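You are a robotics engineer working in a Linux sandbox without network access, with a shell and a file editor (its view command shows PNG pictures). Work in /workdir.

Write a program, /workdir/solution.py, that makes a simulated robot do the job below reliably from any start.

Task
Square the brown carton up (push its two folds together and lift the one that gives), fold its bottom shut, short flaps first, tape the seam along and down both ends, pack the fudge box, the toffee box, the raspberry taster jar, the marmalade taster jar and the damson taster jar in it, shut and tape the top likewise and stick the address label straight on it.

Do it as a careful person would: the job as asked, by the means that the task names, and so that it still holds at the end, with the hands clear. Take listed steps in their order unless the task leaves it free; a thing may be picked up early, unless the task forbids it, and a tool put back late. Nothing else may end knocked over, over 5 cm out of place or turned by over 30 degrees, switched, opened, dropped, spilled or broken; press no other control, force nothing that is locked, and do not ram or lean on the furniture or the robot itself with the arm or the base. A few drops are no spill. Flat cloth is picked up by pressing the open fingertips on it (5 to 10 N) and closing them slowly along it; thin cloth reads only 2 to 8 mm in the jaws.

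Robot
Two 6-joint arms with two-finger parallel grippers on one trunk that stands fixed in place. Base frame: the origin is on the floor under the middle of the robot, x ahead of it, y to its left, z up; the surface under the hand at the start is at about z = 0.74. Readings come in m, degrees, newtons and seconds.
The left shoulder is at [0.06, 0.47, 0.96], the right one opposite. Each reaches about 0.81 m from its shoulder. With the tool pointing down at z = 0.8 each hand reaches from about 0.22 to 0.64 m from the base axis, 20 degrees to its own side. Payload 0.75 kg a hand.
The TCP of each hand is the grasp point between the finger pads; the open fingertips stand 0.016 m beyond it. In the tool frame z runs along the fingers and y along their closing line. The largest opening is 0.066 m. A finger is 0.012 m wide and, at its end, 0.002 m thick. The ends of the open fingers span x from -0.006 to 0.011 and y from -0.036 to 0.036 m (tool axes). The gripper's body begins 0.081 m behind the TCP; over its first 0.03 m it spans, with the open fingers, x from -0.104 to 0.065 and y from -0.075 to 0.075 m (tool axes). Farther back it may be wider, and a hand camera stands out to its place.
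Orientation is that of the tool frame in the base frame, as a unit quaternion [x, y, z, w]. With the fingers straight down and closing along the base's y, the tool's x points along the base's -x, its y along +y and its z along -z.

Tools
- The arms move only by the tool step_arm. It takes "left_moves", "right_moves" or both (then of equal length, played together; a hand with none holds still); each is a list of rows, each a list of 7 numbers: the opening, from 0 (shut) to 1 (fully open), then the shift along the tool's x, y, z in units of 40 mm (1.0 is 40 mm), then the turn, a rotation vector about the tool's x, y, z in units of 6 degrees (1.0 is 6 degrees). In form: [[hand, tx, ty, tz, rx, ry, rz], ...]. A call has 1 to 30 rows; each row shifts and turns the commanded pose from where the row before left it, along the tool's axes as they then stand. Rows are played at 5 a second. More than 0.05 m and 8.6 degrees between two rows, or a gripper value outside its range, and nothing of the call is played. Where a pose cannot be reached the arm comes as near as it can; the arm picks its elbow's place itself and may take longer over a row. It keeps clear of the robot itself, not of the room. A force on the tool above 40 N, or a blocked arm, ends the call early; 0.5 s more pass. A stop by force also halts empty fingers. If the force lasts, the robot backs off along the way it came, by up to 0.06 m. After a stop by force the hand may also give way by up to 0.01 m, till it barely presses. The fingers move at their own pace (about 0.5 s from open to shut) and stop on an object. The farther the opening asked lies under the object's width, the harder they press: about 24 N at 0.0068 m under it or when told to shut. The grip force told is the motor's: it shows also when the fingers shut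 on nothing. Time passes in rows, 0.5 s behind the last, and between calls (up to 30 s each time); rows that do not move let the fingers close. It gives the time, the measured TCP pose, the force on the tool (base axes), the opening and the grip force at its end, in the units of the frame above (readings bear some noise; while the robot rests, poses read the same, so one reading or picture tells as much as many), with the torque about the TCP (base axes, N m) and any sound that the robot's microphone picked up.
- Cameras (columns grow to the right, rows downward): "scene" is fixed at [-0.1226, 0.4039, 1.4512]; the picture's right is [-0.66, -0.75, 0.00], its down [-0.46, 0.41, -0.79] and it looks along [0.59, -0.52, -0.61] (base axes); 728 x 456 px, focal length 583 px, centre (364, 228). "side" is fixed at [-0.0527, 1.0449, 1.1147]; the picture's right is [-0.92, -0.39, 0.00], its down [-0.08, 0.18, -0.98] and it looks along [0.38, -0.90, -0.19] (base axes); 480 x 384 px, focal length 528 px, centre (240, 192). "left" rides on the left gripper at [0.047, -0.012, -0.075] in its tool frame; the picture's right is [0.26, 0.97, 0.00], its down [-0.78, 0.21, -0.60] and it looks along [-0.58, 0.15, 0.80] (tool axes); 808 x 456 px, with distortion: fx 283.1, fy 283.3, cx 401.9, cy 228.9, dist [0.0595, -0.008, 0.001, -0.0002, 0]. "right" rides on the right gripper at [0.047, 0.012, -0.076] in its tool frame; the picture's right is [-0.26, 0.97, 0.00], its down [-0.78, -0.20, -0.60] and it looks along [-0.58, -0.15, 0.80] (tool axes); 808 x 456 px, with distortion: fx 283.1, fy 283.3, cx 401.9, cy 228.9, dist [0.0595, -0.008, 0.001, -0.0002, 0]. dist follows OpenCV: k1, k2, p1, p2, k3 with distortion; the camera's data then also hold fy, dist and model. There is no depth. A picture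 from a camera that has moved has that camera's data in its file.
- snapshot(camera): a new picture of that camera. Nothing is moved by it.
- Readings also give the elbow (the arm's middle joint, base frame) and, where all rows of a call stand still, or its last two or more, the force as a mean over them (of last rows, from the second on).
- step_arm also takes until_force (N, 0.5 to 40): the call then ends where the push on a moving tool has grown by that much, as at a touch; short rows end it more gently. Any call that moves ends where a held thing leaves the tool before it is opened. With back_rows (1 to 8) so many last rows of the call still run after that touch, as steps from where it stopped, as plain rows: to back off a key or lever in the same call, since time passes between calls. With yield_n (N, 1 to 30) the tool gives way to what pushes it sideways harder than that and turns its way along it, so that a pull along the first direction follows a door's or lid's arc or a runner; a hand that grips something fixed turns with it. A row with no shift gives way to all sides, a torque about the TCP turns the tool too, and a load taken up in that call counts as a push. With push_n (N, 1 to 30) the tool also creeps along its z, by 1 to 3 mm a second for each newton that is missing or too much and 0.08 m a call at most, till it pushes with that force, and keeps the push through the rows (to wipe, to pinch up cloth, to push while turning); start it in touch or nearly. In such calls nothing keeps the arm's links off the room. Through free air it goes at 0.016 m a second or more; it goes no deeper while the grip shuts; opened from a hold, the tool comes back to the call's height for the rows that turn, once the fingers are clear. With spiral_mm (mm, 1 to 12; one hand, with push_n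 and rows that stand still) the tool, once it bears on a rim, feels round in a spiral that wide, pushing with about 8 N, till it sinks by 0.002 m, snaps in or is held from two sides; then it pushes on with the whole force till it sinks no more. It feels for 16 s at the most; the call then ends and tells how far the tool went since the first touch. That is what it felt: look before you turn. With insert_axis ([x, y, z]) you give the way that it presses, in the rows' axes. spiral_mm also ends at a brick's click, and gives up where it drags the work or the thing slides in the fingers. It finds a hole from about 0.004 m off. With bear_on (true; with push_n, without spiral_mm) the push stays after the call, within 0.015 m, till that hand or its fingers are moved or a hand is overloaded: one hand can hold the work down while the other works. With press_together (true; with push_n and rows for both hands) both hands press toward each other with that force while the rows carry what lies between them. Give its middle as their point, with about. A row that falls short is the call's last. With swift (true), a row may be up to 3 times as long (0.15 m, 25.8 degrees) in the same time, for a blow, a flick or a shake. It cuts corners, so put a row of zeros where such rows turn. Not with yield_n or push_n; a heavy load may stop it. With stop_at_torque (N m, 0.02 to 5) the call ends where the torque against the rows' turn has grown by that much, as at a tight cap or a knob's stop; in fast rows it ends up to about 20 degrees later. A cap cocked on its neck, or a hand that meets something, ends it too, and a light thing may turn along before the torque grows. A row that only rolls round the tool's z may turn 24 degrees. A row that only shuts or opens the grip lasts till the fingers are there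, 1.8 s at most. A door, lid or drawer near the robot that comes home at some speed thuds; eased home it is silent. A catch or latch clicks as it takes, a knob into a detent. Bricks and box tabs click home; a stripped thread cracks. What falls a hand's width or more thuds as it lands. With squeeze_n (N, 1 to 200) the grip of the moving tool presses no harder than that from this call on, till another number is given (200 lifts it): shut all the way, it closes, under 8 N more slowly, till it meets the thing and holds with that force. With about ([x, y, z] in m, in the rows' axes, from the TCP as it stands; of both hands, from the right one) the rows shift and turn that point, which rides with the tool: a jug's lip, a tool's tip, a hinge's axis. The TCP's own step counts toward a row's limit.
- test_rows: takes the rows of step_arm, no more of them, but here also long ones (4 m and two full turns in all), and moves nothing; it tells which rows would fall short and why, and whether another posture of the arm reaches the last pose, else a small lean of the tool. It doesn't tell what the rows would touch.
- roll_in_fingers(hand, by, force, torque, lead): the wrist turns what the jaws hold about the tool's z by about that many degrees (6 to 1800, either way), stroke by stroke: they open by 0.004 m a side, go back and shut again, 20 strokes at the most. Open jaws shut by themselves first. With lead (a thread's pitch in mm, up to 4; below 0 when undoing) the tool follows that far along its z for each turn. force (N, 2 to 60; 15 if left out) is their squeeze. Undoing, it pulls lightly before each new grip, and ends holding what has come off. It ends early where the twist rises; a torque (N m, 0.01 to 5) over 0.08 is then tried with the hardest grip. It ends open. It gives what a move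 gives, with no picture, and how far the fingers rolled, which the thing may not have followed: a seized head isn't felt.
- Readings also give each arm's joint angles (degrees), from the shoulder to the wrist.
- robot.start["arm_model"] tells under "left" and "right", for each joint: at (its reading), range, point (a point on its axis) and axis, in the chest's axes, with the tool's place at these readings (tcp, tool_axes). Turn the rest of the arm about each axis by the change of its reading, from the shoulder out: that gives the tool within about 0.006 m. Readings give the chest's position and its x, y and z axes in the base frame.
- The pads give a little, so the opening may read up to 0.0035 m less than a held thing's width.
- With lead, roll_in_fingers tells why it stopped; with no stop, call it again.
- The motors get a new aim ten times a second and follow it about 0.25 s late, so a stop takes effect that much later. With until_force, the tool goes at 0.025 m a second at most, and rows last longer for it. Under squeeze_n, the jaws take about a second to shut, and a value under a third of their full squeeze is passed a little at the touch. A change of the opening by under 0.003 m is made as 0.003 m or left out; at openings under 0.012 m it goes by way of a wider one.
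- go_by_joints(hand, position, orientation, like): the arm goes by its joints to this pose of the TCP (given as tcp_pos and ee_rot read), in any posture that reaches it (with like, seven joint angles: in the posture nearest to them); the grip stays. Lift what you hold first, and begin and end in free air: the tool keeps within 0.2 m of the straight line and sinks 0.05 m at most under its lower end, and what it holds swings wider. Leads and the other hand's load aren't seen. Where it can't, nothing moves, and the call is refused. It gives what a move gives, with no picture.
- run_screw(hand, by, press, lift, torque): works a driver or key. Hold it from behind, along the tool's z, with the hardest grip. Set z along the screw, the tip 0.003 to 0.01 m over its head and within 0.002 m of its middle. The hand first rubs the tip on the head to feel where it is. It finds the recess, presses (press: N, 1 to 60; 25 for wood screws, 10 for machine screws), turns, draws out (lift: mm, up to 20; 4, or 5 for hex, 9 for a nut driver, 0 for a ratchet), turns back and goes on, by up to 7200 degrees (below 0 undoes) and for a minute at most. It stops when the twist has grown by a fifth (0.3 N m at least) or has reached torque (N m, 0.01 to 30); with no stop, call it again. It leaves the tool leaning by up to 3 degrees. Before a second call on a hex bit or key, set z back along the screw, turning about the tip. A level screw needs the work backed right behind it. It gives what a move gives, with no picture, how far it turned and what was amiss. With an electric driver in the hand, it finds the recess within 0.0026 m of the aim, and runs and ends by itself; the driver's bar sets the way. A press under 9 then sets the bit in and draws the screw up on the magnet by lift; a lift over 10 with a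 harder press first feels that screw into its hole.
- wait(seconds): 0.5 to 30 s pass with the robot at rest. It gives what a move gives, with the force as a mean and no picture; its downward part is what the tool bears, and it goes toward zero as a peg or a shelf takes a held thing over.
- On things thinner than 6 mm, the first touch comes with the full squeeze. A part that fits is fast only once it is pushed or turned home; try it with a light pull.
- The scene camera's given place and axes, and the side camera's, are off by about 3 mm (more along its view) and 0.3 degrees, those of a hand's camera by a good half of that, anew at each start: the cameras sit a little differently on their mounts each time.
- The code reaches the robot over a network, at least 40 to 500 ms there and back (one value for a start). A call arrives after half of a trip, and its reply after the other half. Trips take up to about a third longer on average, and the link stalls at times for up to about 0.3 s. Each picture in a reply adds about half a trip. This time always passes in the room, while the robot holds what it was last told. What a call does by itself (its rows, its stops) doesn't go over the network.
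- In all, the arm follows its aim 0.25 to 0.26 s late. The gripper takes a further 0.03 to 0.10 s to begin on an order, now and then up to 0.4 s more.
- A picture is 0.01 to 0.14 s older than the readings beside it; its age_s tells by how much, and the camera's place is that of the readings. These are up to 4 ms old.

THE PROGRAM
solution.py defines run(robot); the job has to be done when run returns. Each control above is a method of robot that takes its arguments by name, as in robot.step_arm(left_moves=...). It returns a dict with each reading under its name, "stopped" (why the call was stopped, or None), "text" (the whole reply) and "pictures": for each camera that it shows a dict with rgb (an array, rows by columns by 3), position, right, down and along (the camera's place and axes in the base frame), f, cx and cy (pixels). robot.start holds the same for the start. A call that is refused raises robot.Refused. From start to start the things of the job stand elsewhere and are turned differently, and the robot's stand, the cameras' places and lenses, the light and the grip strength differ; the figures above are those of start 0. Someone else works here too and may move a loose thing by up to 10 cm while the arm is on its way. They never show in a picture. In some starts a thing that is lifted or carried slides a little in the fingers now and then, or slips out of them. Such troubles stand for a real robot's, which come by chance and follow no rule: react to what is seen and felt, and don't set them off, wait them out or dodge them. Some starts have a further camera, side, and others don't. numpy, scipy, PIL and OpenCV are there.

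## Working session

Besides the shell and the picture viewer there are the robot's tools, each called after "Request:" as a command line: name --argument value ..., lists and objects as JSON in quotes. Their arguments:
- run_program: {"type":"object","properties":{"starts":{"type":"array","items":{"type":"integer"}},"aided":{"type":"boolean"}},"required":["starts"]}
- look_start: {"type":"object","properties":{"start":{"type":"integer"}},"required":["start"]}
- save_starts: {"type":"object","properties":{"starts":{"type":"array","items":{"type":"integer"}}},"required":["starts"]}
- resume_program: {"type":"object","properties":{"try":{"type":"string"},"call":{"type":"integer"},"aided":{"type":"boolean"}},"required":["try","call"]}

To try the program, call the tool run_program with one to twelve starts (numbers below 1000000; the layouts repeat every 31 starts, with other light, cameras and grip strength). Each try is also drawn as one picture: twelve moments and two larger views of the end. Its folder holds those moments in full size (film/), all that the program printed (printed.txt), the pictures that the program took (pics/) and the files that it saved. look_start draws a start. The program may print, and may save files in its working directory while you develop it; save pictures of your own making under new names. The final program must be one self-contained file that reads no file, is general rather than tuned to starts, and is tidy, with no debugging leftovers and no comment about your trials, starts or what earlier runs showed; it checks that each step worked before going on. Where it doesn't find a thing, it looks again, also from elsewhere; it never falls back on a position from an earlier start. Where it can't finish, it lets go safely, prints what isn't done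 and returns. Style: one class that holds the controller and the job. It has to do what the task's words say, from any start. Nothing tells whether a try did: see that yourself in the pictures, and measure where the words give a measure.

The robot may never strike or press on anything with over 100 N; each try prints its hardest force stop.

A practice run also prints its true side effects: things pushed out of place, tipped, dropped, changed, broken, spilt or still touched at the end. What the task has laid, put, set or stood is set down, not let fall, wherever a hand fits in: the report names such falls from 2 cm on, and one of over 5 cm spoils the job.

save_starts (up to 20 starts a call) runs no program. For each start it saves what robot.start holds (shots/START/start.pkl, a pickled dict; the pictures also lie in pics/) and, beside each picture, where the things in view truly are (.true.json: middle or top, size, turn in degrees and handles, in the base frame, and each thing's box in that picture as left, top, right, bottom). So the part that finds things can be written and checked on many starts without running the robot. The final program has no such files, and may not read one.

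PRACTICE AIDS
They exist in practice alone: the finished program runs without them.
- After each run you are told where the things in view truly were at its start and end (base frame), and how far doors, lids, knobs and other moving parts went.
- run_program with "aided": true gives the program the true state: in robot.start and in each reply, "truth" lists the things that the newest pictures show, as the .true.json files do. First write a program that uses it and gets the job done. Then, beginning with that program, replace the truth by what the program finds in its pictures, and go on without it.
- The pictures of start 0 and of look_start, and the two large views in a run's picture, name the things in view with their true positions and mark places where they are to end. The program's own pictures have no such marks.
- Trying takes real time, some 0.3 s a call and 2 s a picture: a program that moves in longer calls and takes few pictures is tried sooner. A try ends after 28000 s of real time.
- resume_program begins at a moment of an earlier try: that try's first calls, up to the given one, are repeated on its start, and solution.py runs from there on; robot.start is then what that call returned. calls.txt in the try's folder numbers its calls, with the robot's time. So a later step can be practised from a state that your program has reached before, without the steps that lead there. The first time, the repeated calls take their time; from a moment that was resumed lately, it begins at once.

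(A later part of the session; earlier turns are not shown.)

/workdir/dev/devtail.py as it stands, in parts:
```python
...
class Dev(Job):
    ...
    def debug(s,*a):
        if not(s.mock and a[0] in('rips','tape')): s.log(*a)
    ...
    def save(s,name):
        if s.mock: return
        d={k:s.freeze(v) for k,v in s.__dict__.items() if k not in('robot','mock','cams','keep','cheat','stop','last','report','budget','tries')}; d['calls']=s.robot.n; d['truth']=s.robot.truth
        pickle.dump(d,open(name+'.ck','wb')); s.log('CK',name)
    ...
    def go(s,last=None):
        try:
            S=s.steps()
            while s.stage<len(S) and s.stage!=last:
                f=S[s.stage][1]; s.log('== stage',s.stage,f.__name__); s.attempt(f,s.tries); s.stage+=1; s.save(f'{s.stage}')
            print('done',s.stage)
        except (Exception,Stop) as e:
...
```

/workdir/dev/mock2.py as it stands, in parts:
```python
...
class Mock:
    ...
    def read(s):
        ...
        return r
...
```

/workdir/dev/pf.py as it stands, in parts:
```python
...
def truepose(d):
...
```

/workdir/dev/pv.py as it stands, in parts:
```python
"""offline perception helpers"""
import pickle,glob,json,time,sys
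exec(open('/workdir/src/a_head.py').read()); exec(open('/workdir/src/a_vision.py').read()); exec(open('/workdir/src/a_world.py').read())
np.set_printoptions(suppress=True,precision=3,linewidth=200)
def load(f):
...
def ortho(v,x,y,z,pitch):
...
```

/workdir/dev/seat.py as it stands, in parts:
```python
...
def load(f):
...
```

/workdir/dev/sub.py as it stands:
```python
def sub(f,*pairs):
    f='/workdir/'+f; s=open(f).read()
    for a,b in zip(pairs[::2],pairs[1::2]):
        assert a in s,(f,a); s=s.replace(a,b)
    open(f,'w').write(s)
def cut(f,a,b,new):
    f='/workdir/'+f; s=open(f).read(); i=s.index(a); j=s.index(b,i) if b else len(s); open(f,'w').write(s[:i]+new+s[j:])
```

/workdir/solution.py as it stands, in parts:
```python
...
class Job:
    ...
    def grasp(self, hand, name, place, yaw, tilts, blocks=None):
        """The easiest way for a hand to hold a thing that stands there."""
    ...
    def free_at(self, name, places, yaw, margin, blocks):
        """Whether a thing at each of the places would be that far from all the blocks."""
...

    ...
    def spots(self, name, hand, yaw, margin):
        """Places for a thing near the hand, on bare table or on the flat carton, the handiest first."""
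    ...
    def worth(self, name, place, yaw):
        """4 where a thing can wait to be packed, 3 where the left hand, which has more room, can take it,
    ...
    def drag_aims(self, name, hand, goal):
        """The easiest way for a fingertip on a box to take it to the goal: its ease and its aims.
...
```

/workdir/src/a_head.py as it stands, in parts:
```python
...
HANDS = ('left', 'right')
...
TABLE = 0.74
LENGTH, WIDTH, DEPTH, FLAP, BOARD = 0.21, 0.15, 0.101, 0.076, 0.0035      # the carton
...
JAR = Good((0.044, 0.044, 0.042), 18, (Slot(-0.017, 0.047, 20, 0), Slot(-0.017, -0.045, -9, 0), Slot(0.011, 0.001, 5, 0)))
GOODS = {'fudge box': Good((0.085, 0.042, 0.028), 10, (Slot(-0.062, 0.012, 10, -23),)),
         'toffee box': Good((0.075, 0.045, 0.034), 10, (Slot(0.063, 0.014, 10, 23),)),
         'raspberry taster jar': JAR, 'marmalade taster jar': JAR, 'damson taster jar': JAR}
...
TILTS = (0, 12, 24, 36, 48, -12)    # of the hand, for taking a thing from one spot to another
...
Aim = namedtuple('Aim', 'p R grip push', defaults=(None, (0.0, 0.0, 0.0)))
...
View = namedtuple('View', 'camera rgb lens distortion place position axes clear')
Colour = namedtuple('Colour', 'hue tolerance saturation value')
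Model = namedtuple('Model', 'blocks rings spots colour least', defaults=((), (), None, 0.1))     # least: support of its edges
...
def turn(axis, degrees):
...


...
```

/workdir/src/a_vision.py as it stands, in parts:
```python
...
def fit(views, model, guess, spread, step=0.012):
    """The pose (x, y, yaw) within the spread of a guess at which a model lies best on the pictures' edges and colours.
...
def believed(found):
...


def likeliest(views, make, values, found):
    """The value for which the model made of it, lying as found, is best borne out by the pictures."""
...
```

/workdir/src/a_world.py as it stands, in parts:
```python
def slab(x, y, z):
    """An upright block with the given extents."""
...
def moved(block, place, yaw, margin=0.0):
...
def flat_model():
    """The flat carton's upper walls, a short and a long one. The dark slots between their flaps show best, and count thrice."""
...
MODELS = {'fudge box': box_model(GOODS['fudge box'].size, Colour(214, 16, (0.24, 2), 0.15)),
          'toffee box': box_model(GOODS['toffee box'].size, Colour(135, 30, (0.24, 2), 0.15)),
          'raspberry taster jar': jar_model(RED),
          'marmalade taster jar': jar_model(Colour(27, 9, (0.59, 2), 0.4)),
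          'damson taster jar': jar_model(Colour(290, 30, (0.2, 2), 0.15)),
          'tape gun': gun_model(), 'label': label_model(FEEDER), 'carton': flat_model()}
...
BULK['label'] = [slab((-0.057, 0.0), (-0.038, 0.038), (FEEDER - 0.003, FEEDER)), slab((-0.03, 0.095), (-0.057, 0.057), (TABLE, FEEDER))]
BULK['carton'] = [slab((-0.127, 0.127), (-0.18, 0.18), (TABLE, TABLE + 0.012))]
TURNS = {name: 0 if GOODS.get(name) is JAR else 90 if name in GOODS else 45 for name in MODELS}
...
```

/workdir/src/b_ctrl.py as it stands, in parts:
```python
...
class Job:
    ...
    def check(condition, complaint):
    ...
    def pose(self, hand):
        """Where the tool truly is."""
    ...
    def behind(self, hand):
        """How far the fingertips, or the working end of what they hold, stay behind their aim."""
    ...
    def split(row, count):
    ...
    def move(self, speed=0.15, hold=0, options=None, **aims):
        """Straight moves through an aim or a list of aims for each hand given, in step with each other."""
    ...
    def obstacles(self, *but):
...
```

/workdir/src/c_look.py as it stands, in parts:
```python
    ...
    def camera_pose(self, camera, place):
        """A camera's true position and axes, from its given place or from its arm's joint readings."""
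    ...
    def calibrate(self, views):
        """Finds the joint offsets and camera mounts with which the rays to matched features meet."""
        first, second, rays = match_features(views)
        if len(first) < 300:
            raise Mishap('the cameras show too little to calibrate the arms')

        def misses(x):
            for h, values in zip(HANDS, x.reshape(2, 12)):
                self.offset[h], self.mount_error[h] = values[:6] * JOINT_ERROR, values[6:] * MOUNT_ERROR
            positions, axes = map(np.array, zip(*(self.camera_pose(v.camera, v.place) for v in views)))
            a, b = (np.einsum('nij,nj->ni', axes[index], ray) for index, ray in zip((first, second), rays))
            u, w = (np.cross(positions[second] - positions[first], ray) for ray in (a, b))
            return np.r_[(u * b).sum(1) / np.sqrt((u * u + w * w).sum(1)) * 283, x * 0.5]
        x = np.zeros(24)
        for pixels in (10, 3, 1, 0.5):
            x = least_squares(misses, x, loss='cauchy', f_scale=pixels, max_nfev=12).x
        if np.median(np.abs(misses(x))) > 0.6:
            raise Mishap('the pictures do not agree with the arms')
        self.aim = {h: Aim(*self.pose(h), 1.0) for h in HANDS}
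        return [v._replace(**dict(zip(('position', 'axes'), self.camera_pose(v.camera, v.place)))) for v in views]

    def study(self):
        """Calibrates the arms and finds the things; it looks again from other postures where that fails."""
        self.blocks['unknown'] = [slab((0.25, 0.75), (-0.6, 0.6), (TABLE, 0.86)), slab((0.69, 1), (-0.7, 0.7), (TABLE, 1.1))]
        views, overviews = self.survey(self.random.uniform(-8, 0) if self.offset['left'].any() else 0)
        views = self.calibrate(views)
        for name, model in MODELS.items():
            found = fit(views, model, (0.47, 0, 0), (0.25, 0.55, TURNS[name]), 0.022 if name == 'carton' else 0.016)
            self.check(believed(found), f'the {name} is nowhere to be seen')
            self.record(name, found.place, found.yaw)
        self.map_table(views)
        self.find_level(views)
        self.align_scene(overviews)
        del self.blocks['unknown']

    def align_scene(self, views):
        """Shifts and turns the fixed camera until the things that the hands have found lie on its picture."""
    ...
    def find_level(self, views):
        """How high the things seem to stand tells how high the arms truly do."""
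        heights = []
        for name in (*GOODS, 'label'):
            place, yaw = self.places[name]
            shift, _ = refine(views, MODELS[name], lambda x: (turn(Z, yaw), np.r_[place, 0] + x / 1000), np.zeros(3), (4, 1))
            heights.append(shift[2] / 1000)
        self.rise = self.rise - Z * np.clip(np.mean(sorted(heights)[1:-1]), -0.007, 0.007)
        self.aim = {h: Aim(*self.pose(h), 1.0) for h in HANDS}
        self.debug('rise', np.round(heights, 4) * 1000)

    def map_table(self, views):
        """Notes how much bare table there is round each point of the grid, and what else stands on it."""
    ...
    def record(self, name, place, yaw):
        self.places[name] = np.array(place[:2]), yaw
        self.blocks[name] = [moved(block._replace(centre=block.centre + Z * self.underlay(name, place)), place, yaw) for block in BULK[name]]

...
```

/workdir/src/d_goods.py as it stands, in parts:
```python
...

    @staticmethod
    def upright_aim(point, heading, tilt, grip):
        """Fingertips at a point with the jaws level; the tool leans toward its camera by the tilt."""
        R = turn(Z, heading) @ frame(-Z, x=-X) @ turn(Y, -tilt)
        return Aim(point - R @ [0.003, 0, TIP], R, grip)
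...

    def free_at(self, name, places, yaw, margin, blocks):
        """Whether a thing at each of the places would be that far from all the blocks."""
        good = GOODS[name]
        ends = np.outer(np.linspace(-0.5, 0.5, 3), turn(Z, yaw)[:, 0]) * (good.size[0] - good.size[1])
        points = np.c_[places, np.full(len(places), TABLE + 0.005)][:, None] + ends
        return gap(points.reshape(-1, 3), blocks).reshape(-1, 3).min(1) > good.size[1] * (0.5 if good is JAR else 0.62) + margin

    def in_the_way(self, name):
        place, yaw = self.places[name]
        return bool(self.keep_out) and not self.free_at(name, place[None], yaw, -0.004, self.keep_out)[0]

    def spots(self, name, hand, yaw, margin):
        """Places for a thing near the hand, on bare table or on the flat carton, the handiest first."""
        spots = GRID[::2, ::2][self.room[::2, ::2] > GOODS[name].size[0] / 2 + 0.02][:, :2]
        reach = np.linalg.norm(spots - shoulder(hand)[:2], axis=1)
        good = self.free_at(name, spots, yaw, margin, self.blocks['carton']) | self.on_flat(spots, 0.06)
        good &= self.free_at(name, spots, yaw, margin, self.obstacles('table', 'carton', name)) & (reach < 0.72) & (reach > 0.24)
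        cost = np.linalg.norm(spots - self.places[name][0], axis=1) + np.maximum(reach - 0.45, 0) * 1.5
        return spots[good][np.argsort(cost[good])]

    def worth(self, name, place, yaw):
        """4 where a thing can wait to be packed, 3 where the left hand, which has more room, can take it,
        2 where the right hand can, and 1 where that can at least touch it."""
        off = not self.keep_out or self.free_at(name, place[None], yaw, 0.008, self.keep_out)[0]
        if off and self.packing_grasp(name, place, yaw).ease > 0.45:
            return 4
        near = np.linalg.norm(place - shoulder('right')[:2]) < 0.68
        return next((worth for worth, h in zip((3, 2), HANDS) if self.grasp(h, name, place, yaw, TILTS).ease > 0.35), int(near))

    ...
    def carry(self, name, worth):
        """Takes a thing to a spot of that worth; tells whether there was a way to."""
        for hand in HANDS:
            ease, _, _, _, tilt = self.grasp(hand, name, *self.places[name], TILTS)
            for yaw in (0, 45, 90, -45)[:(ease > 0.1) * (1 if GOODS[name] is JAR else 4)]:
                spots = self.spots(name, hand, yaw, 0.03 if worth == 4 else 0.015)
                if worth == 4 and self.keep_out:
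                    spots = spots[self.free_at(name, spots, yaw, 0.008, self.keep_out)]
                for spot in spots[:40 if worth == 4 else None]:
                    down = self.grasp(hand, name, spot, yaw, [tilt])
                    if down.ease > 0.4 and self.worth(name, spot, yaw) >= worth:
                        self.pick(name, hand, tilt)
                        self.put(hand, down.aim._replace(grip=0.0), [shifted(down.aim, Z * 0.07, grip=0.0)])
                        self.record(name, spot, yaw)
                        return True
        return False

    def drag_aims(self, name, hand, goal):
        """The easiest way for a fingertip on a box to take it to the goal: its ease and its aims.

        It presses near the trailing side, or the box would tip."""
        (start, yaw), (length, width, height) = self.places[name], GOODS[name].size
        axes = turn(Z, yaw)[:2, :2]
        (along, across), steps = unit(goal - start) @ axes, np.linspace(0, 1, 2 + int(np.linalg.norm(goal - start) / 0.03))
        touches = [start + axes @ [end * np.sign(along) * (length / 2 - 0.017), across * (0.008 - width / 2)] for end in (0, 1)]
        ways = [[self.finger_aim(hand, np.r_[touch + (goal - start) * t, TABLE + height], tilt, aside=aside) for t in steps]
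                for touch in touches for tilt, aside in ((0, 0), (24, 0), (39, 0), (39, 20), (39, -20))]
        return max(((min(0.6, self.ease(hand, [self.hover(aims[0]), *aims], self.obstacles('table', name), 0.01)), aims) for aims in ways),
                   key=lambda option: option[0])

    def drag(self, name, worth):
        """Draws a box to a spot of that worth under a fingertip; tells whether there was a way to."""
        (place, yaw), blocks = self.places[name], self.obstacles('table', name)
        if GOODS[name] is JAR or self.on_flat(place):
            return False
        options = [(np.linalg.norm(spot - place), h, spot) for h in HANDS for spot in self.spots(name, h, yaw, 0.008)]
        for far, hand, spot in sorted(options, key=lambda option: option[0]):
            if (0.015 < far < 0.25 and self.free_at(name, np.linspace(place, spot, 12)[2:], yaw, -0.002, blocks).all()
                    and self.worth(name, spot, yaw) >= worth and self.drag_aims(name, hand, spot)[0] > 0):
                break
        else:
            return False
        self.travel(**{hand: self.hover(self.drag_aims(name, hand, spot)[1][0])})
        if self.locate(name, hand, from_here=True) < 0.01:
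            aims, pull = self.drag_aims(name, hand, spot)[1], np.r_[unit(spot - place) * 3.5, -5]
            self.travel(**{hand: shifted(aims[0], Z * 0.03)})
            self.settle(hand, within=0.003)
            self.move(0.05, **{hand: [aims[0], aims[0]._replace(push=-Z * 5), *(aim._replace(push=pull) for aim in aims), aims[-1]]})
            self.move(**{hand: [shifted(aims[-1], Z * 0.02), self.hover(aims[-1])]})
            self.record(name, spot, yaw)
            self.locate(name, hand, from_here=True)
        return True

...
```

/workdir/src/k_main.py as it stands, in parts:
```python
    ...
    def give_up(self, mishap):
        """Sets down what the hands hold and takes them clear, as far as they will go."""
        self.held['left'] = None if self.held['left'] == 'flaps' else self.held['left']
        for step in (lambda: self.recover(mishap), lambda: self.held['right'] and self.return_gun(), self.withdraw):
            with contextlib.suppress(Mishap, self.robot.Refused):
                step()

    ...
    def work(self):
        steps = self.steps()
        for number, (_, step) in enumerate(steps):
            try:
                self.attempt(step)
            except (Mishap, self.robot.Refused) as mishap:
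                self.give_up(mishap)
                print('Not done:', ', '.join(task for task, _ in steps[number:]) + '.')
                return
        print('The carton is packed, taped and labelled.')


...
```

View /workdir/pics/a.png

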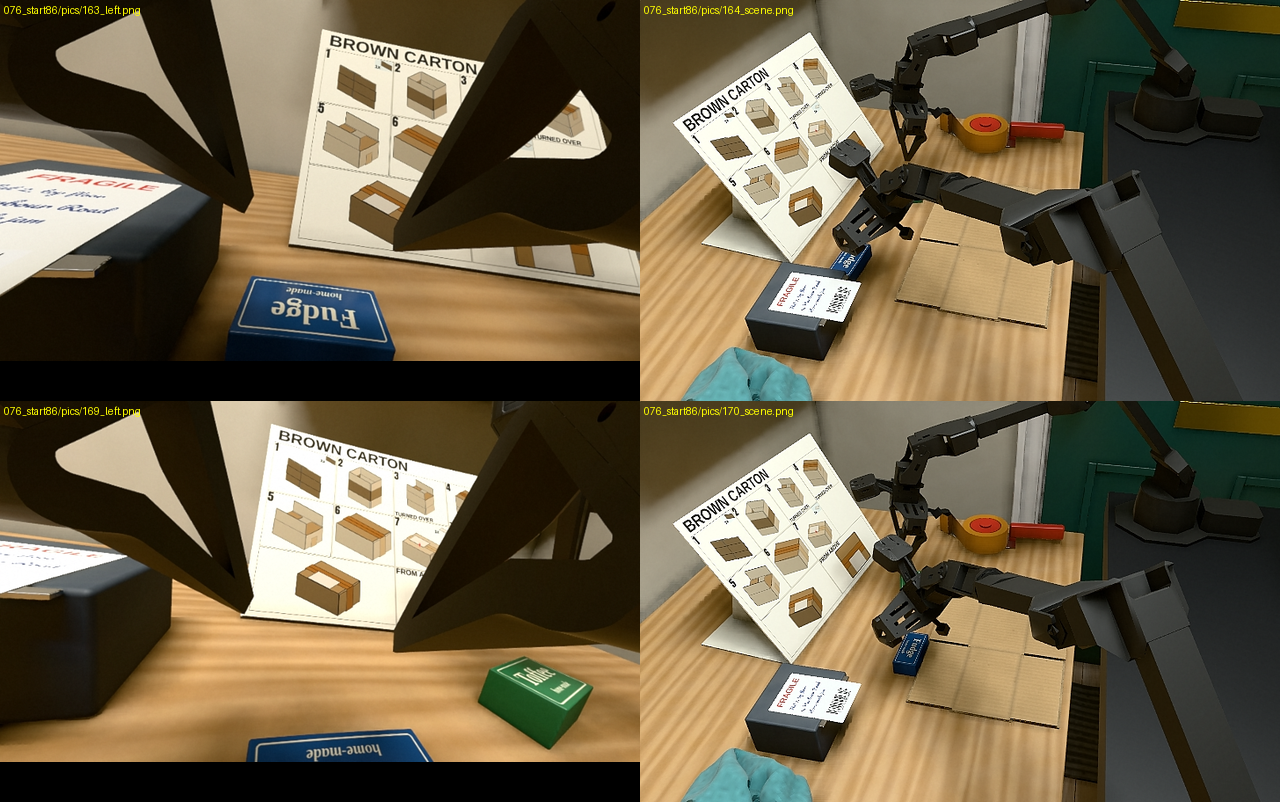

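```bash
cd /workdir && export OMP_NUM_THREADS=1 OPENBLAS_NUM_THREADS=1; cat dev/b.sh; cat > /tmp/t.py <<'E'
def run(robot):
    d=Dev(robot,ck='076_start86/2'); n='fudge box'; p,y=d.places[n]; print(p,y,d.places['carton'],d.turning)
    d.keep_out=[d.workplace]
    print('worth',d.worth(n,p,y))
    for h in HANDS:
        print(h,[round(d.grasp(h,n,p,y,[t]).ease,2) for t in TILTS],[round(d.grasp(h,n,p,y,[t],d.obstacles('table','carton',n)).ease,2) for t in TILTS])
        blocks=d.obstacles('table',n); S=d.spots(n,h,y,0.008); k=[0]*4
        for s in S:
            far=np.linalg.norm(s-p)
            if 0.015<far<0.25:
                k[0]+=1
                if d.free_at(n,np.linspace(p,s,12)[2:],y,-0.002,blocks).all():
                    k[1]+=1; w=d.worth(n,s,y); e=d.drag_aims(n,h,s)[0]
                    if w>1: print(h,s,w,round(e,2))
        print(k)
E
sh dev/b.sh -v 24 < /tmp/t.py 2>&1 | tail -60
```

```text
#!/bin/sh
# dev build: src + harness + stdin, then a dry run on the starts given
cd /workdir; cat src/*.py dev/devtail.py > solution.py; cat >> solution.py; [ $# -gt 0 ] && python3 dev/mock2.py "$@" 2>&1 | tail -40; true
[ 0.5069 -0.0097] 91.25087858029433 (array([ 0.3794, -0.0814]), -0.15566293657858302) [0.37 0.  ]
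worth 1
left [np.float64(-1.02), np.float64(-1.05), np.float64(-1.08), np.float64(-0.4), np.float64(-0.52), np.float64(-1.05)] [np.float64(-1.02), np.float64(-1.05), np.float64(-1.08), np.float64(0.14), np.float64(0.21), np.float64(-1.05)]
[107, 0, 0, 0]
right [np.float64(-1.03), np.float64(-1.06), np.float64(-1.09), np.float64(-0.38), np.float64(-0.5), np.float64(-1.06)] [np.float64(-1.03), np.float64(-1.06), np.float64(-1.09), np.float64(0.29), np.float64(0.29), np.float64(-1.06)]
[139, 0, 0, 0]

24 [139, 0, 0, 0] 0 s carries 0
```

```bash
cd /workdir && export OMP_NUM_THREADS=1 OPENBLAS_NUM_THREADS=1; grep -n "free_at" src/*.py | cut -c1-60; python3 - <<'E'
exec(open('dev/sub.py').read())
sub('src/d_goods.py',
'''    def free_at(self, name, places, yaw, margin, blocks):
        """Whether a thing at each of the places would be that far from all the blocks."""
        good = GOODS[name]''','''    @staticmethod
    def gap_at(name, places, yaw, blocks):
        """How far a thing at each of the places would be from the nearest block."""
        good = GOODS[name]''',
'''.reshape(-1, 3).min(1) > good.size[1] * (0.5 if good is JAR else 0.62) + margin''','''.reshape(-1, 3).min(1) - good.size[1] * (0.5 if good is JAR else 0.62)''',
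'''not self.free_at(name, place[None], yaw, -0.004, self.keep_out)[0]''','''self.gap_at(name, place[None], yaw, self.keep_out)[0] < -0.004''',
'''self.free_at(name, spots, yaw, margin, self.blocks['carton']) |''','''(self.gap_at(name, spots, yaw, self.blocks['carton']) > margin) |''',
'''self.free_at(name, spots, yaw, margin, self.obstacles('table', 'carton', name)) &''','''(self.gap_at(name, spots, yaw, self.obstacles('table', 'carton', name)) > margin) &''',
'''self.free_at(name, place[None], yaw, 0.008, self.keep_out)[0]''','''self.gap_at(name, place[None], yaw, self.keep_out)[0] > 0.008''',
'''spots[self.free_at(name, spots, yaw, 0.008, self.keep_out)]''','''spots[self.gap_at(name, spots, yaw, self.keep_out) > 0.008]''',
'''            if (0.015 < far < 0.25 and self.free_at(name, np.linspace(place, spot, 12)[2:], yaw, -0.002, blocks).all()
''','''            gaps = self.gap_at(name, np.linspace(place, spot, 12), yaw, blocks)
            if (0.015 < far < 0.25 and gaps[2:].min() > min(-0.002, gaps[0])
''',
'''across * (0.008 - width / 2)]''','''across * (0.01 - width / 2)]''',
'''            self.move(0.05, **{hand: [aims[0], aims[0]._replace(push=-Z * 5), *(aim._replace(push=pull) for aim in aims), aims[-1]]})
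''','''            self.move(0.05, **{hand: [aims[0], aims[0]._replace(push=-Z * 5)]})
            self.debug('DBG drag', np.round(self.behind(hand) * 1000))
            self.check(self.behind(hand)[2] < 0.008, f'the fingertip has missed the {name}')
            self.move(0.05, **{hand: [*(aim._replace(push=pull) for aim in aims), aims[-1]]})
            self.debug('DBG drag', np.round(self.behind(hand) * 1000))
''')
sub('src/a_world.py',"(-0.18, 0.18), (TABLE, TABLE + 0.012))]","(-0.18, 0.18), (TABLE, TABLE + 0.005))]","Colour(27, 9, (0.59, 2), 0.4)","Colour(27, 9, (0.55, 2), 0.4)")
sub('src/c_look.py',
'''        self.places[name] = np.array(place[:2]), yaw
''','''        place = np.array(place[:2])
        self.places[name] = place, yaw
''',
'''        self.aim = {h: Aim(*self.pose(h), 1.0) for h in HANDS}
        return [v._replace(**dict(zip(('position', 'axes'), self.camera_pose(v.camera, v.place)))) for v in views]
''','''        return self.corrected(views)

    def corrected(self, views):
        """Brings the hands' aims and their pictures' places into line with a new calibration."""
        self.aim = {h: Aim(*self.pose(h), 1.0) for h in HANDS}
        return [v._replace(**dict(zip(('position', 'axes'), self.camera_pose(v.camera, v.place)))) for v in views]
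''',
'''        for name, model in MODELS.items():
            found = fit(views, model, (0.47, 0, 0), (0.25, 0.55, TURNS[name]), 0.022 if name == 'carton' else 0.016)
            self.check(believed(found), f'the {name} is nowhere to be seen')
            self.record(name, found.place, found.yaw)
        self.map_table(views)
        self.find_level(views)
        self.align_scene(overviews)
        del self.blocks['unknown']
''','''        self.search(views, GOODS)
        views = self.find_level(views)
        self.search(views, ('tape gun', 'label', 'carton'))
        self.map_table(views)
        self.align_scene(overviews)
        del self.blocks['unknown']

    def search(self, views, names):
        for name in names:
            found = fit(views, MODELS[name], (0.47, 0, 0), (0.25, 0.55, TURNS[name]), 0.022 if name == 'carton' else 0.016)
            self.debug('DBG search', name, np.round(found[2:5], 2))
            self.check(believed(found), f'the {name} is nowhere to be seen')
            self.record(name, found.place, found.yaw)
''',
'''        """How high the things seem to stand tells how high the arms truly do."""
        heights = []
        for name in (*GOODS, 'label'):''','''        """How high the goods seem to stand tells how high the arms truly do."""
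        heights = []
        for name in GOODS:''',
'''            heights.append(shift[2] / 1000)
''','''            heights.append(shift[2] / 1000)
            self.record(name, place + shift[:2] / 1000, yaw)
''',
'''-0.007, 0.007)
        self.aim = {h: Aim(*self.pose(h), 1.0) for h in HANDS}
        self.debug('rise', np.round(heights, 4) * 1000)
''','''-0.01, 0.01)
        self.debug('rise', np.round(heights, 4) * 1000)
        return self.corrected(views)
''')
sub('src/k_main.py',"            except (Mishap, self.robot.Refused) as mishap:\n                self.give_up","            except Exception as mishap:\n                self.give_up",
"contextlib.suppress(Mishap, self.robot.Refused)","contextlib.suppress(Exception)")
E
grep -h "rise" runs/07[456]*/log.txt | cut -d' ' -f3- | head -30; sed -i 's/d.free_at(n,np.linspace(p,s,12)\[2:\],y,-0.002,blocks).all()/(lambda g:g[2:].min()>min(-0.002,g[0]))(d.gap_at(n,np.linspace(p,s,12),y,blocks))/' /tmp/t.py; cat > /tmp/t.py <<'E'
def run(robot):
    d=Dev(robot,ck='076_start86/2'); d.record('carton',*d.places['carton']); d.go(3)
E
sh dev/b.sh -v 24 < /tmp/t.py 2>&1 | tail -20
```

```text
src/d_goods.py:62:    def free_at(self, name, places, yaw, m
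src/d_goods.py:71:        return bool(self.keep_out) and not
src/d_goods.py:77:        good = self.free_at(name, spots, y
src/d_goods.py:78:        good &= self.free_at(name, spots, 
src/d_goods.py:85:        off = not self.keep_out or self.fr
src/d_goods.py:153:                    spots = spots[self.fr
src/d_goods.py:183:            if (0.015 < far < 0.25 and se
rise [ 0.7  0.6 -0.5 -0.5 -0.8  0.9]
rise [2.6 2.6 1.  1.3 2.  3.9]
rise [-1.4 -1.6 -1.9 -1.5 -2.  -0.5]
rise [-1.8 -1.7 -2.9 -1.4 -2.9 -1.3]
rise [5.  5.3 1.7 3.4 2.3 5.3]
rise [1.5 1.8 0.3 0.3 0.4 2.1]
rise [-3.5 -4.5 -2.4 -3.  -2.9 -2.6]
rise [-1.5 -1.9 -1.6 -1.6 -1.  -0.2]
rise [-0.9 -1.5 -2.8 -0.3 -1.2 -0.7]
rise [-0.5 -1.8 -0.6 -0.2 -0.7  0.1]
rise [-0.4 -0.5 -0.5  1.4 -0.2  0.8]
rise [-4.5 -5.4 -2.8 -3.4 -3.7 -3.3]
rise [1.8 1.9 0.8 0.6 0.1 2.1]
rise [-0.  -0.  -1.6 -0.6 -1.1  0.2]
rise [3.3 3.4 0.  2.  0.9 4.1]
rise [-2.3 -2.2 -1.9 -2.2 -2.  -0.9]
rise [ 0.8  0.6 -0.2  2.6  0.3  1.7]
rise [-1.5 -1.8 -3.3 -2.4 -3.3 -1.7]
rise [ 0.1  0.3 -1.2 -0.2 -1.   0.4]
rise [2.1 1.7 0.3 0.7 0.1 2.2]
rise [-2.1 -2.7 -2.2 -1.6 -2.  -1.9]
rise [-0.  -1.1 -0.8  1.  -0.   0.5]
rise [-2.3 -2.1 -2.  -2.4 -2.8 -1.6]
rise [ 1.9  2.4 -0.   0.   0.1  2.2]
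rise [ 1.8  1.7 -0.4  0.6 -0.1  1.7]
rise [-5.1 -5.6 -2.9 -3.7 -4.5 -3.9]
209 0s == stage 2 square_up
221 25s carried fud 4 [51,-1] [39,60]
done 3

24 done 3 60 s carries 1
```

```bash
cd /workdir && grep -H "carton flat" runs/07[56]*/log.txt | sed 's/runs\///;s/\/log.txt//' | awk '{ $2=""; print }' | grep -v "err\[-\?[0-3],-\?[0-3]\]" | cut -c1-120; grep -c "carton flat" runs/07[56]*/log.txt | awk -F: '{s+=$2} END {print s}'; cat dev/pf.py
```

```text
075_start20:98  WARN find carton flat moved[12,2] q[0.21 0.98 0.76] err[13,0] -0.4
075_start24:132  find carton flat moved[5,-4] q[0.22 0.99 0.83] err[4,1] -2.1
075_start3:143  find carton flat moved[8,-7] q[0.25 0.96 0.73] err[4,-1] -0.9
075_start3:224  find carton flat moved[2,0] q[0.23 0.95 0.69] err[5,-1] -1.1
075_start3:232  find carton flat moved[4,-7] q[0.23 0.95 0.74] err[6,-2] -0.6
075_start3:237  find carton flat moved[-2,0] q[0.26 0.93 0.67] err[4,-1] -1.1
075_start3:245  find carton flat moved[4,-8] q[0.22 0.95 0.74] err[5,0] -1.8
075_start3:258  find carton flat moved[5,-9] q[0.23 0.96 0.75] err[5,-1] -0.4
075_start3:263  find carton flat moved[0,1] q[0.25 0.93 0.69] err[5,0] -0.9
075_start3:271  WARN find carton flat moved[12,-7] q[0.19 0.97 0.75] err[13,0] -0.6
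075_start5:135  find carton flat moved[6,-7] q[0.25 0.97 0.78] err[5,-1] -0.2
075_start5:167  find carton flat moved[0,0] q[0.26 0.95 0.7 ] err[5,-1] -0.0
075_start5:197  find carton flat moved[4,1] q[0.3 0.97 0.59] err[4,0] -0.7
075_start5:205  find carton flat moved[3,-5] q[0.27 0.95 0.79] err[5,-1] -0.4
075_start9:115  find carton flat moved[6,0] q[0.22 0.97 0.9 ] err[5,-1] -0.6
075_start9:123  find carton flat moved[-2,-3] q[0.22 0.97 0.77] err[4,1] 0.1
075_start9:196  find carton flat moved[2,0] q[0.22 0.99 0.76] err[5,0] 0.1
075_start9:211  find carton flat moved[0,-12] q[0.22 0.97 0.78] err[6,0] -0.2
075_start9:219  find carton flat moved[1,-5] q[0.24 0.98 0.78] err[4,0] -0.2
076_start33:171  WARN find carton flat moved[20,0] q[0.19 0.99 0.76] err[22,0] 0.2
076_start33:181  WARN find carton flat moved[20,2] q[0.19 0.99 0.75] err[21,0] 0.1
076_start33:191  WARN find carton flat moved[20,2] q[0.18 0.99 0.74] err[21,0] 0.1
076_start33:201  WARN find carton flat moved[2,0] q[0.18 0.99 0.73] err[22,0] 0.4
076_start33:209  WARN find carton flat moved[12,-3] q[0.16 0.99 0.78] err[32,-1] 0.6
076_start43:201  WARN find carton flat moved[7,-1] q[0.19 0.99 0.84] err[8,-2] 0.6
076_start44:195  WARN find carton flat moved[11,1] q[0.2 0.99 0.76] err[12,-1] -0.3
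79
"""refit a saved find: pf.py [-d] files"""
exec(open('/workdir/dev/pv.py').read())
def thaw(v):
    if isinstance(v,tuple) and len(v)==3 and isinstance(v[0],str) and v[0]=='@': return globals()[v[1]](*[thaw(x) for x in v[2]])
    if isinstance(v,list): return [thaw(x) for x in v]
    return v
def overlay(V,m,F,W=520):
    out=[]
    for v in V:
        P,w=samples(m,0.008); P0=P; P=placed(P,np.array([[*F.place,math.radians(F.yaw)]]))[0]
        ok=in_sight(P0,spin(2,-math.radians(F.yaw))@(v.position-[*F.place,0]),m.blocks); px,d=project(v,P)
        im=(v.rgb*(0.6+0.4*v.clear[...,None])).astype(np.uint8)
        for p in px[ok&(d>0.03)]: cv2.circle(im,tuple(int(x) for x in p),1,(0,255,255),-1)
        out.append(cv2.resize(im,(W,int(W*456/808)),interpolation=cv2.INTER_AREA))
    return np.hstack(out)
def truepose(d):
    T,n,k,sh=d['truth'],d['name'],d['kind'],d['shift']
    if k=='standing':
        t=T.get('brown carton inside'); return t and (np.array(t['top'][:2])+sh,t['yaw']%180-90)
    t=T.get({'tape gun':'red tape gun','label':'address label','carton':'brown carton'}.get(n,n))
    if not t: return None
    c,y=np.array(t['centre'][:2])+sh,t['yaw']
    if n in('label','carton'): y=y%180-90
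    return (c-turn(Z,y)[:2,1]*0.075 if k=='flat' else c),y
if __name__=='__main__':
    rows=[]
    for f in [a for a in sys.argv[1:] if a[0]!='-']:
        d=pickle.load(open(f,'rb')); V=[View(*v) for v in d['views']]; m=thaw(d['model']); t,y,tu=d['guess']
        F=fit(V,m,(*t[:2],y),(0.11,0.11,tu)); tr=truepose(d)
        print(f[-28:],d['name'],d['kind'],F.place,round(F.yaw,1),np.round(F[2:5],2),tr and ((F.place-tr[0])*1000).round(),tr and round(F.yaw-tr[1],1),[np.round(fit([v],m,(*F.place,F.yaw),(0,0,0),0)[2:5:2],2) for v in V])
        if '-d' in sys.argv: rows.append(overlay(V,m,F))
    if rows: w=max(r.shape[1] for r in rows); save(np.vstack([np.pad(r,((0,0),(0,w-r.shape[1]),(0,0))) for r in rows]))
```

```bash
cd /workdir && export OMP_NUM_THREADS=1; python3 dev/pf.py -d runs/076_start33/find0171.views runs/076_start33/find0209.views
```

```text
s/076_start33/find0171.views carton flat [ 0.4   -0.079] 3.3 [0.19 0.99 0.76] [22.  0.] 0.2 [array([0.18, 0.37]), array([0.2 , 0.23]), array([0.09, 0.17])]
s/076_start33/find0209.views carton flat [ 0.382 -0.078] 0.6 [0.16 0.99 0.78] [32. -1.] 0.6 [array([0.16, 0.38]), array([0.13, 0.24]), array([0.12, 0.16])]
```

View /workdir/pics/a.png

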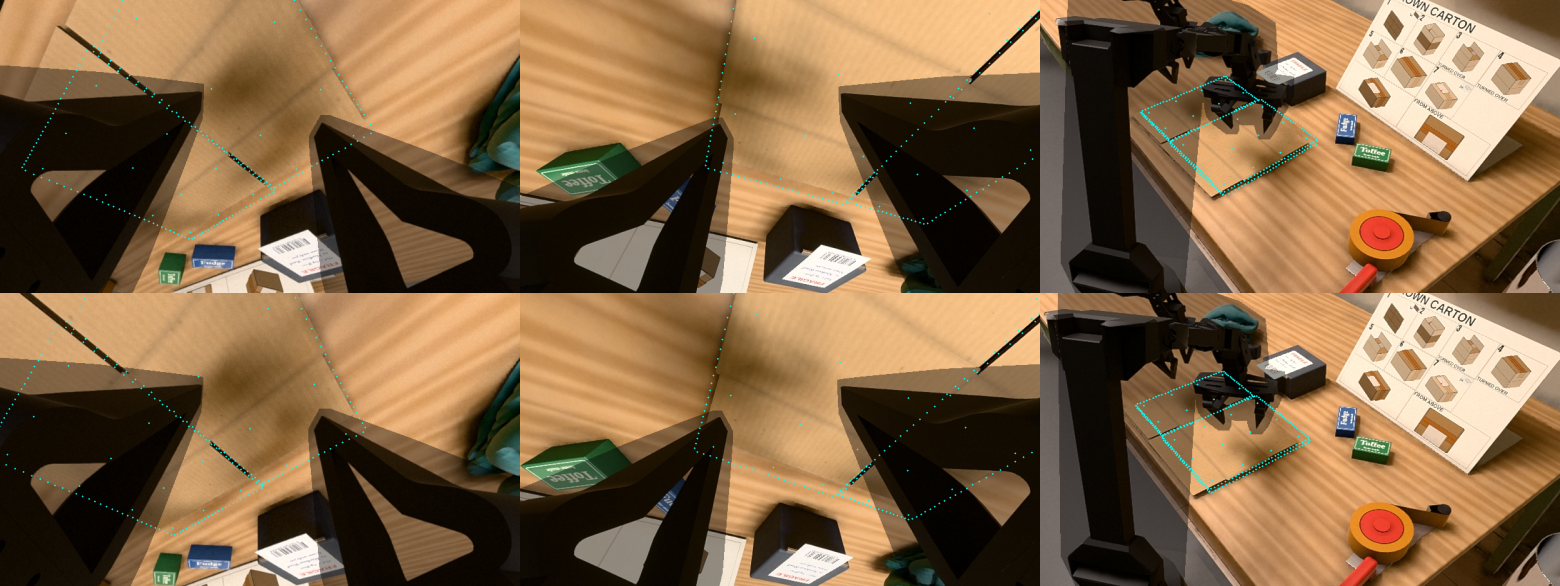

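```bash
cd /workdir && export OMP_NUM_THREADS=1 OPENBLAS_NUM_THREADS=1; grep -H "carton flat" runs/07[56]*/log.txt | awk '{split($1,a,":"); sub("log.txt","",a[1]); printf "%sfind%04d.views\n",a[1],a[2]}' > /tmp/flat.lst; wc -l /tmp/flat.lst; cat > /tmp/o.py <<'E'
__name__='x'
exec(open('/workdir/dev/pf.py').read())
ims=[]
for f in ('runs/076_start33/find0171.views','runs/076_start43/find0201.views','runs/075_start3/find0258.views'):
    d=pickle.load(open(f,'rb')); V=[View(*v) for v in d['views']]; p,y=truepose(d); row=[]
    for v in V:
        R=turn(Z,y); v=v._replace(position=R.T@(v.position-np.r_[p,0]),axes=R.T@v.axes)
        im,ok=ortho(v,(-0.16,0.16),(-0.2,0.2),TABLE+0.011,0.001); im=(im*(0.6+0.4*ok[...,None])).astype(np.uint8)
        for x in (-0.1265,-0.0505,0.0505,0.1265):
            for yy in (-0.19,0.01,0.05,0.19): cv2.circle(im,(int((0.2-yy)*1000),int((0.16-x)*1000)),2,(0,0,255),-1)
        row.append(im)
    ims.append(np.hstack(row))
save(np.vstack(ims))
E
python3 /tmp/o.py
```

```text
79 /tmp/flat.lst
```

View /workdir/pics/a.png

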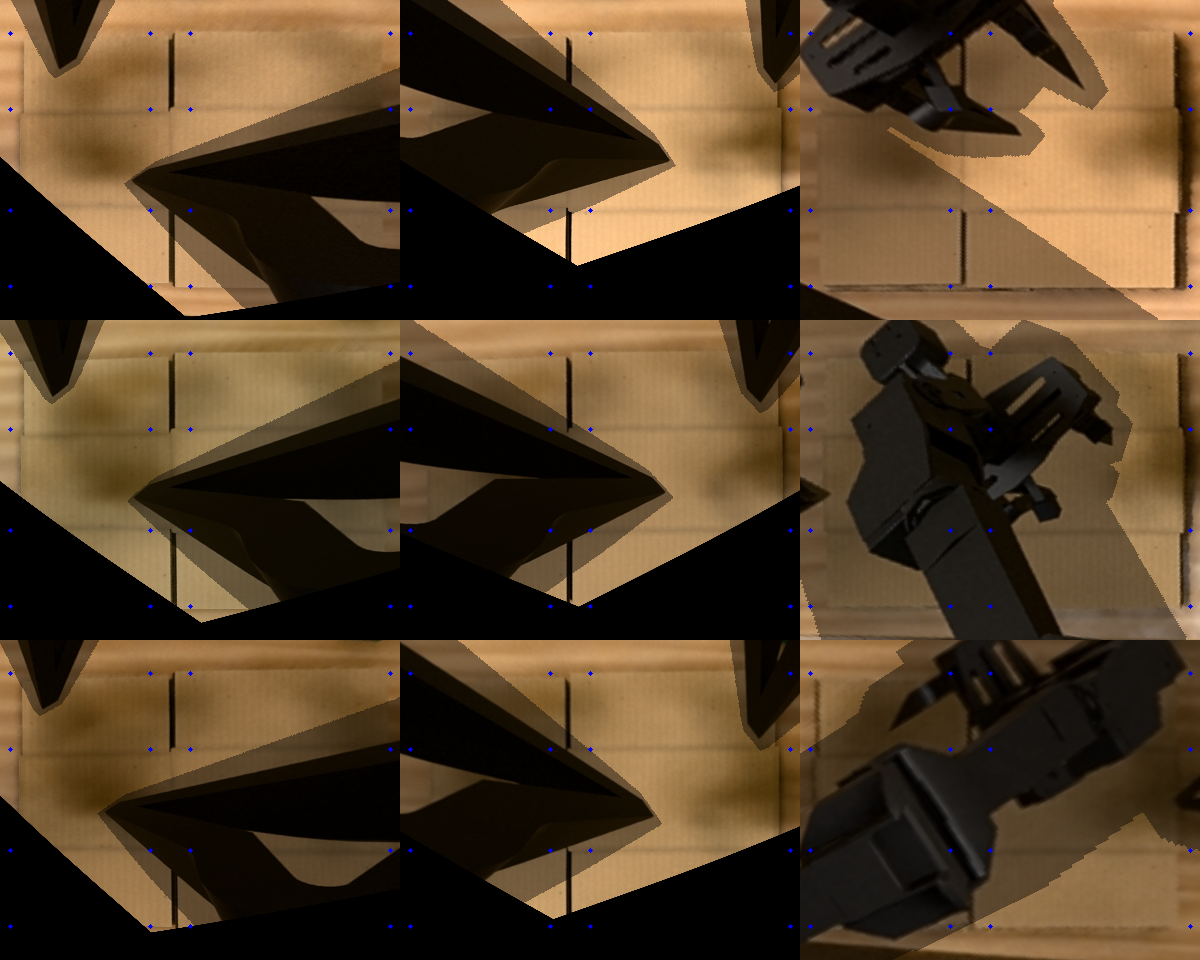

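```bash
cd /workdir && export OMP_NUM_THREADS=1 OPENBLAS_NUM_THREADS=1; cat > /tmp/o.py <<'E'
__name__='x'
exec(open('/workdir/dev/pf.py').read())
m=flat_model(); walls,slots=m.blocks[:2],m.blocks[2:4]
half, reach, top = (LENGTH + WIDTH) / 2, DEPTH / 2 + FLAP, TABLE + 0.012
crease=[slab((-DEPTH/2,DEPTH/2),(-half,half),(top-0.0001,top))]
for f in open('/tmp/flat.lst').read().split()[int(sys.argv[1])::2]:
    d=pickle.load(open(f,'rb')); V=[View(*v) for v in d['views']]; tr=truepose(d); t,y,tu=d['guess']
    if not tr: continue
    o=f[5:-6]
    for M in (m,m._replace(blocks=walls+slots*3+crease)):
        F=fit(V,M,(*t[:2],y),(0.05,0.03,6)); e=(F.place-tr[0])*1000
        s=likeliest(V,lambda x:Model([moved(b,(x,0),0) for b in slots]),np.arange(-0.04,0.041,0.002),F)
        o+=f" {e[0]:.1f} {e[1]:.1f} {F.yaw-tr[1]:.1f} {F.edges:.2f} {e[0]+s*1000:.1f}"
    print(o,flush=True)
E
(python3 /tmp/o.py 0 > /tmp/o1 & python3 /tmp/o.py 1 > /tmp/o2; wait); cat /tmp/o1 /tmp/o2 | python3 -c "
import sys,numpy as np
np.set_printoptions(suppress=True,precision=2,linewidth=200)
A=np.array([list(map(float,l.split()[1:])) for l in sys.stdin]); print(len(A)); print(np.percentile(A,[0,5,25,50,75,95,100],axis=0))"
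```

```text
79
[[-2.7  -3.1  -2.3   0.16 -6.8  -4.2  -3.9  -2.3   0.1  -8.3 ]
 [-0.71 -1.81 -1.8   0.19 -4.03 -2.7  -1.91 -1.53  0.16 -4.27]
 [ 0.4  -1.05 -0.9   0.23 -0.35 -0.7  -0.9  -0.85  0.19 -0.65]
 [ 1.9  -0.5  -0.2   0.25  0.9   0.7  -0.4  -0.3   0.21  1.1 ]
 [ 4.2   0.15  0.15  0.27  3.05  3.4   0.1   0.2   0.22  2.6 ]
 [20.94  0.81  0.41  0.32  5.03  5.5   0.8   0.8   0.26  4.95]
 [31.6   2.1   1.1   0.34  5.9  80.4   1.5   1.    0.29 40.4 ]]
```

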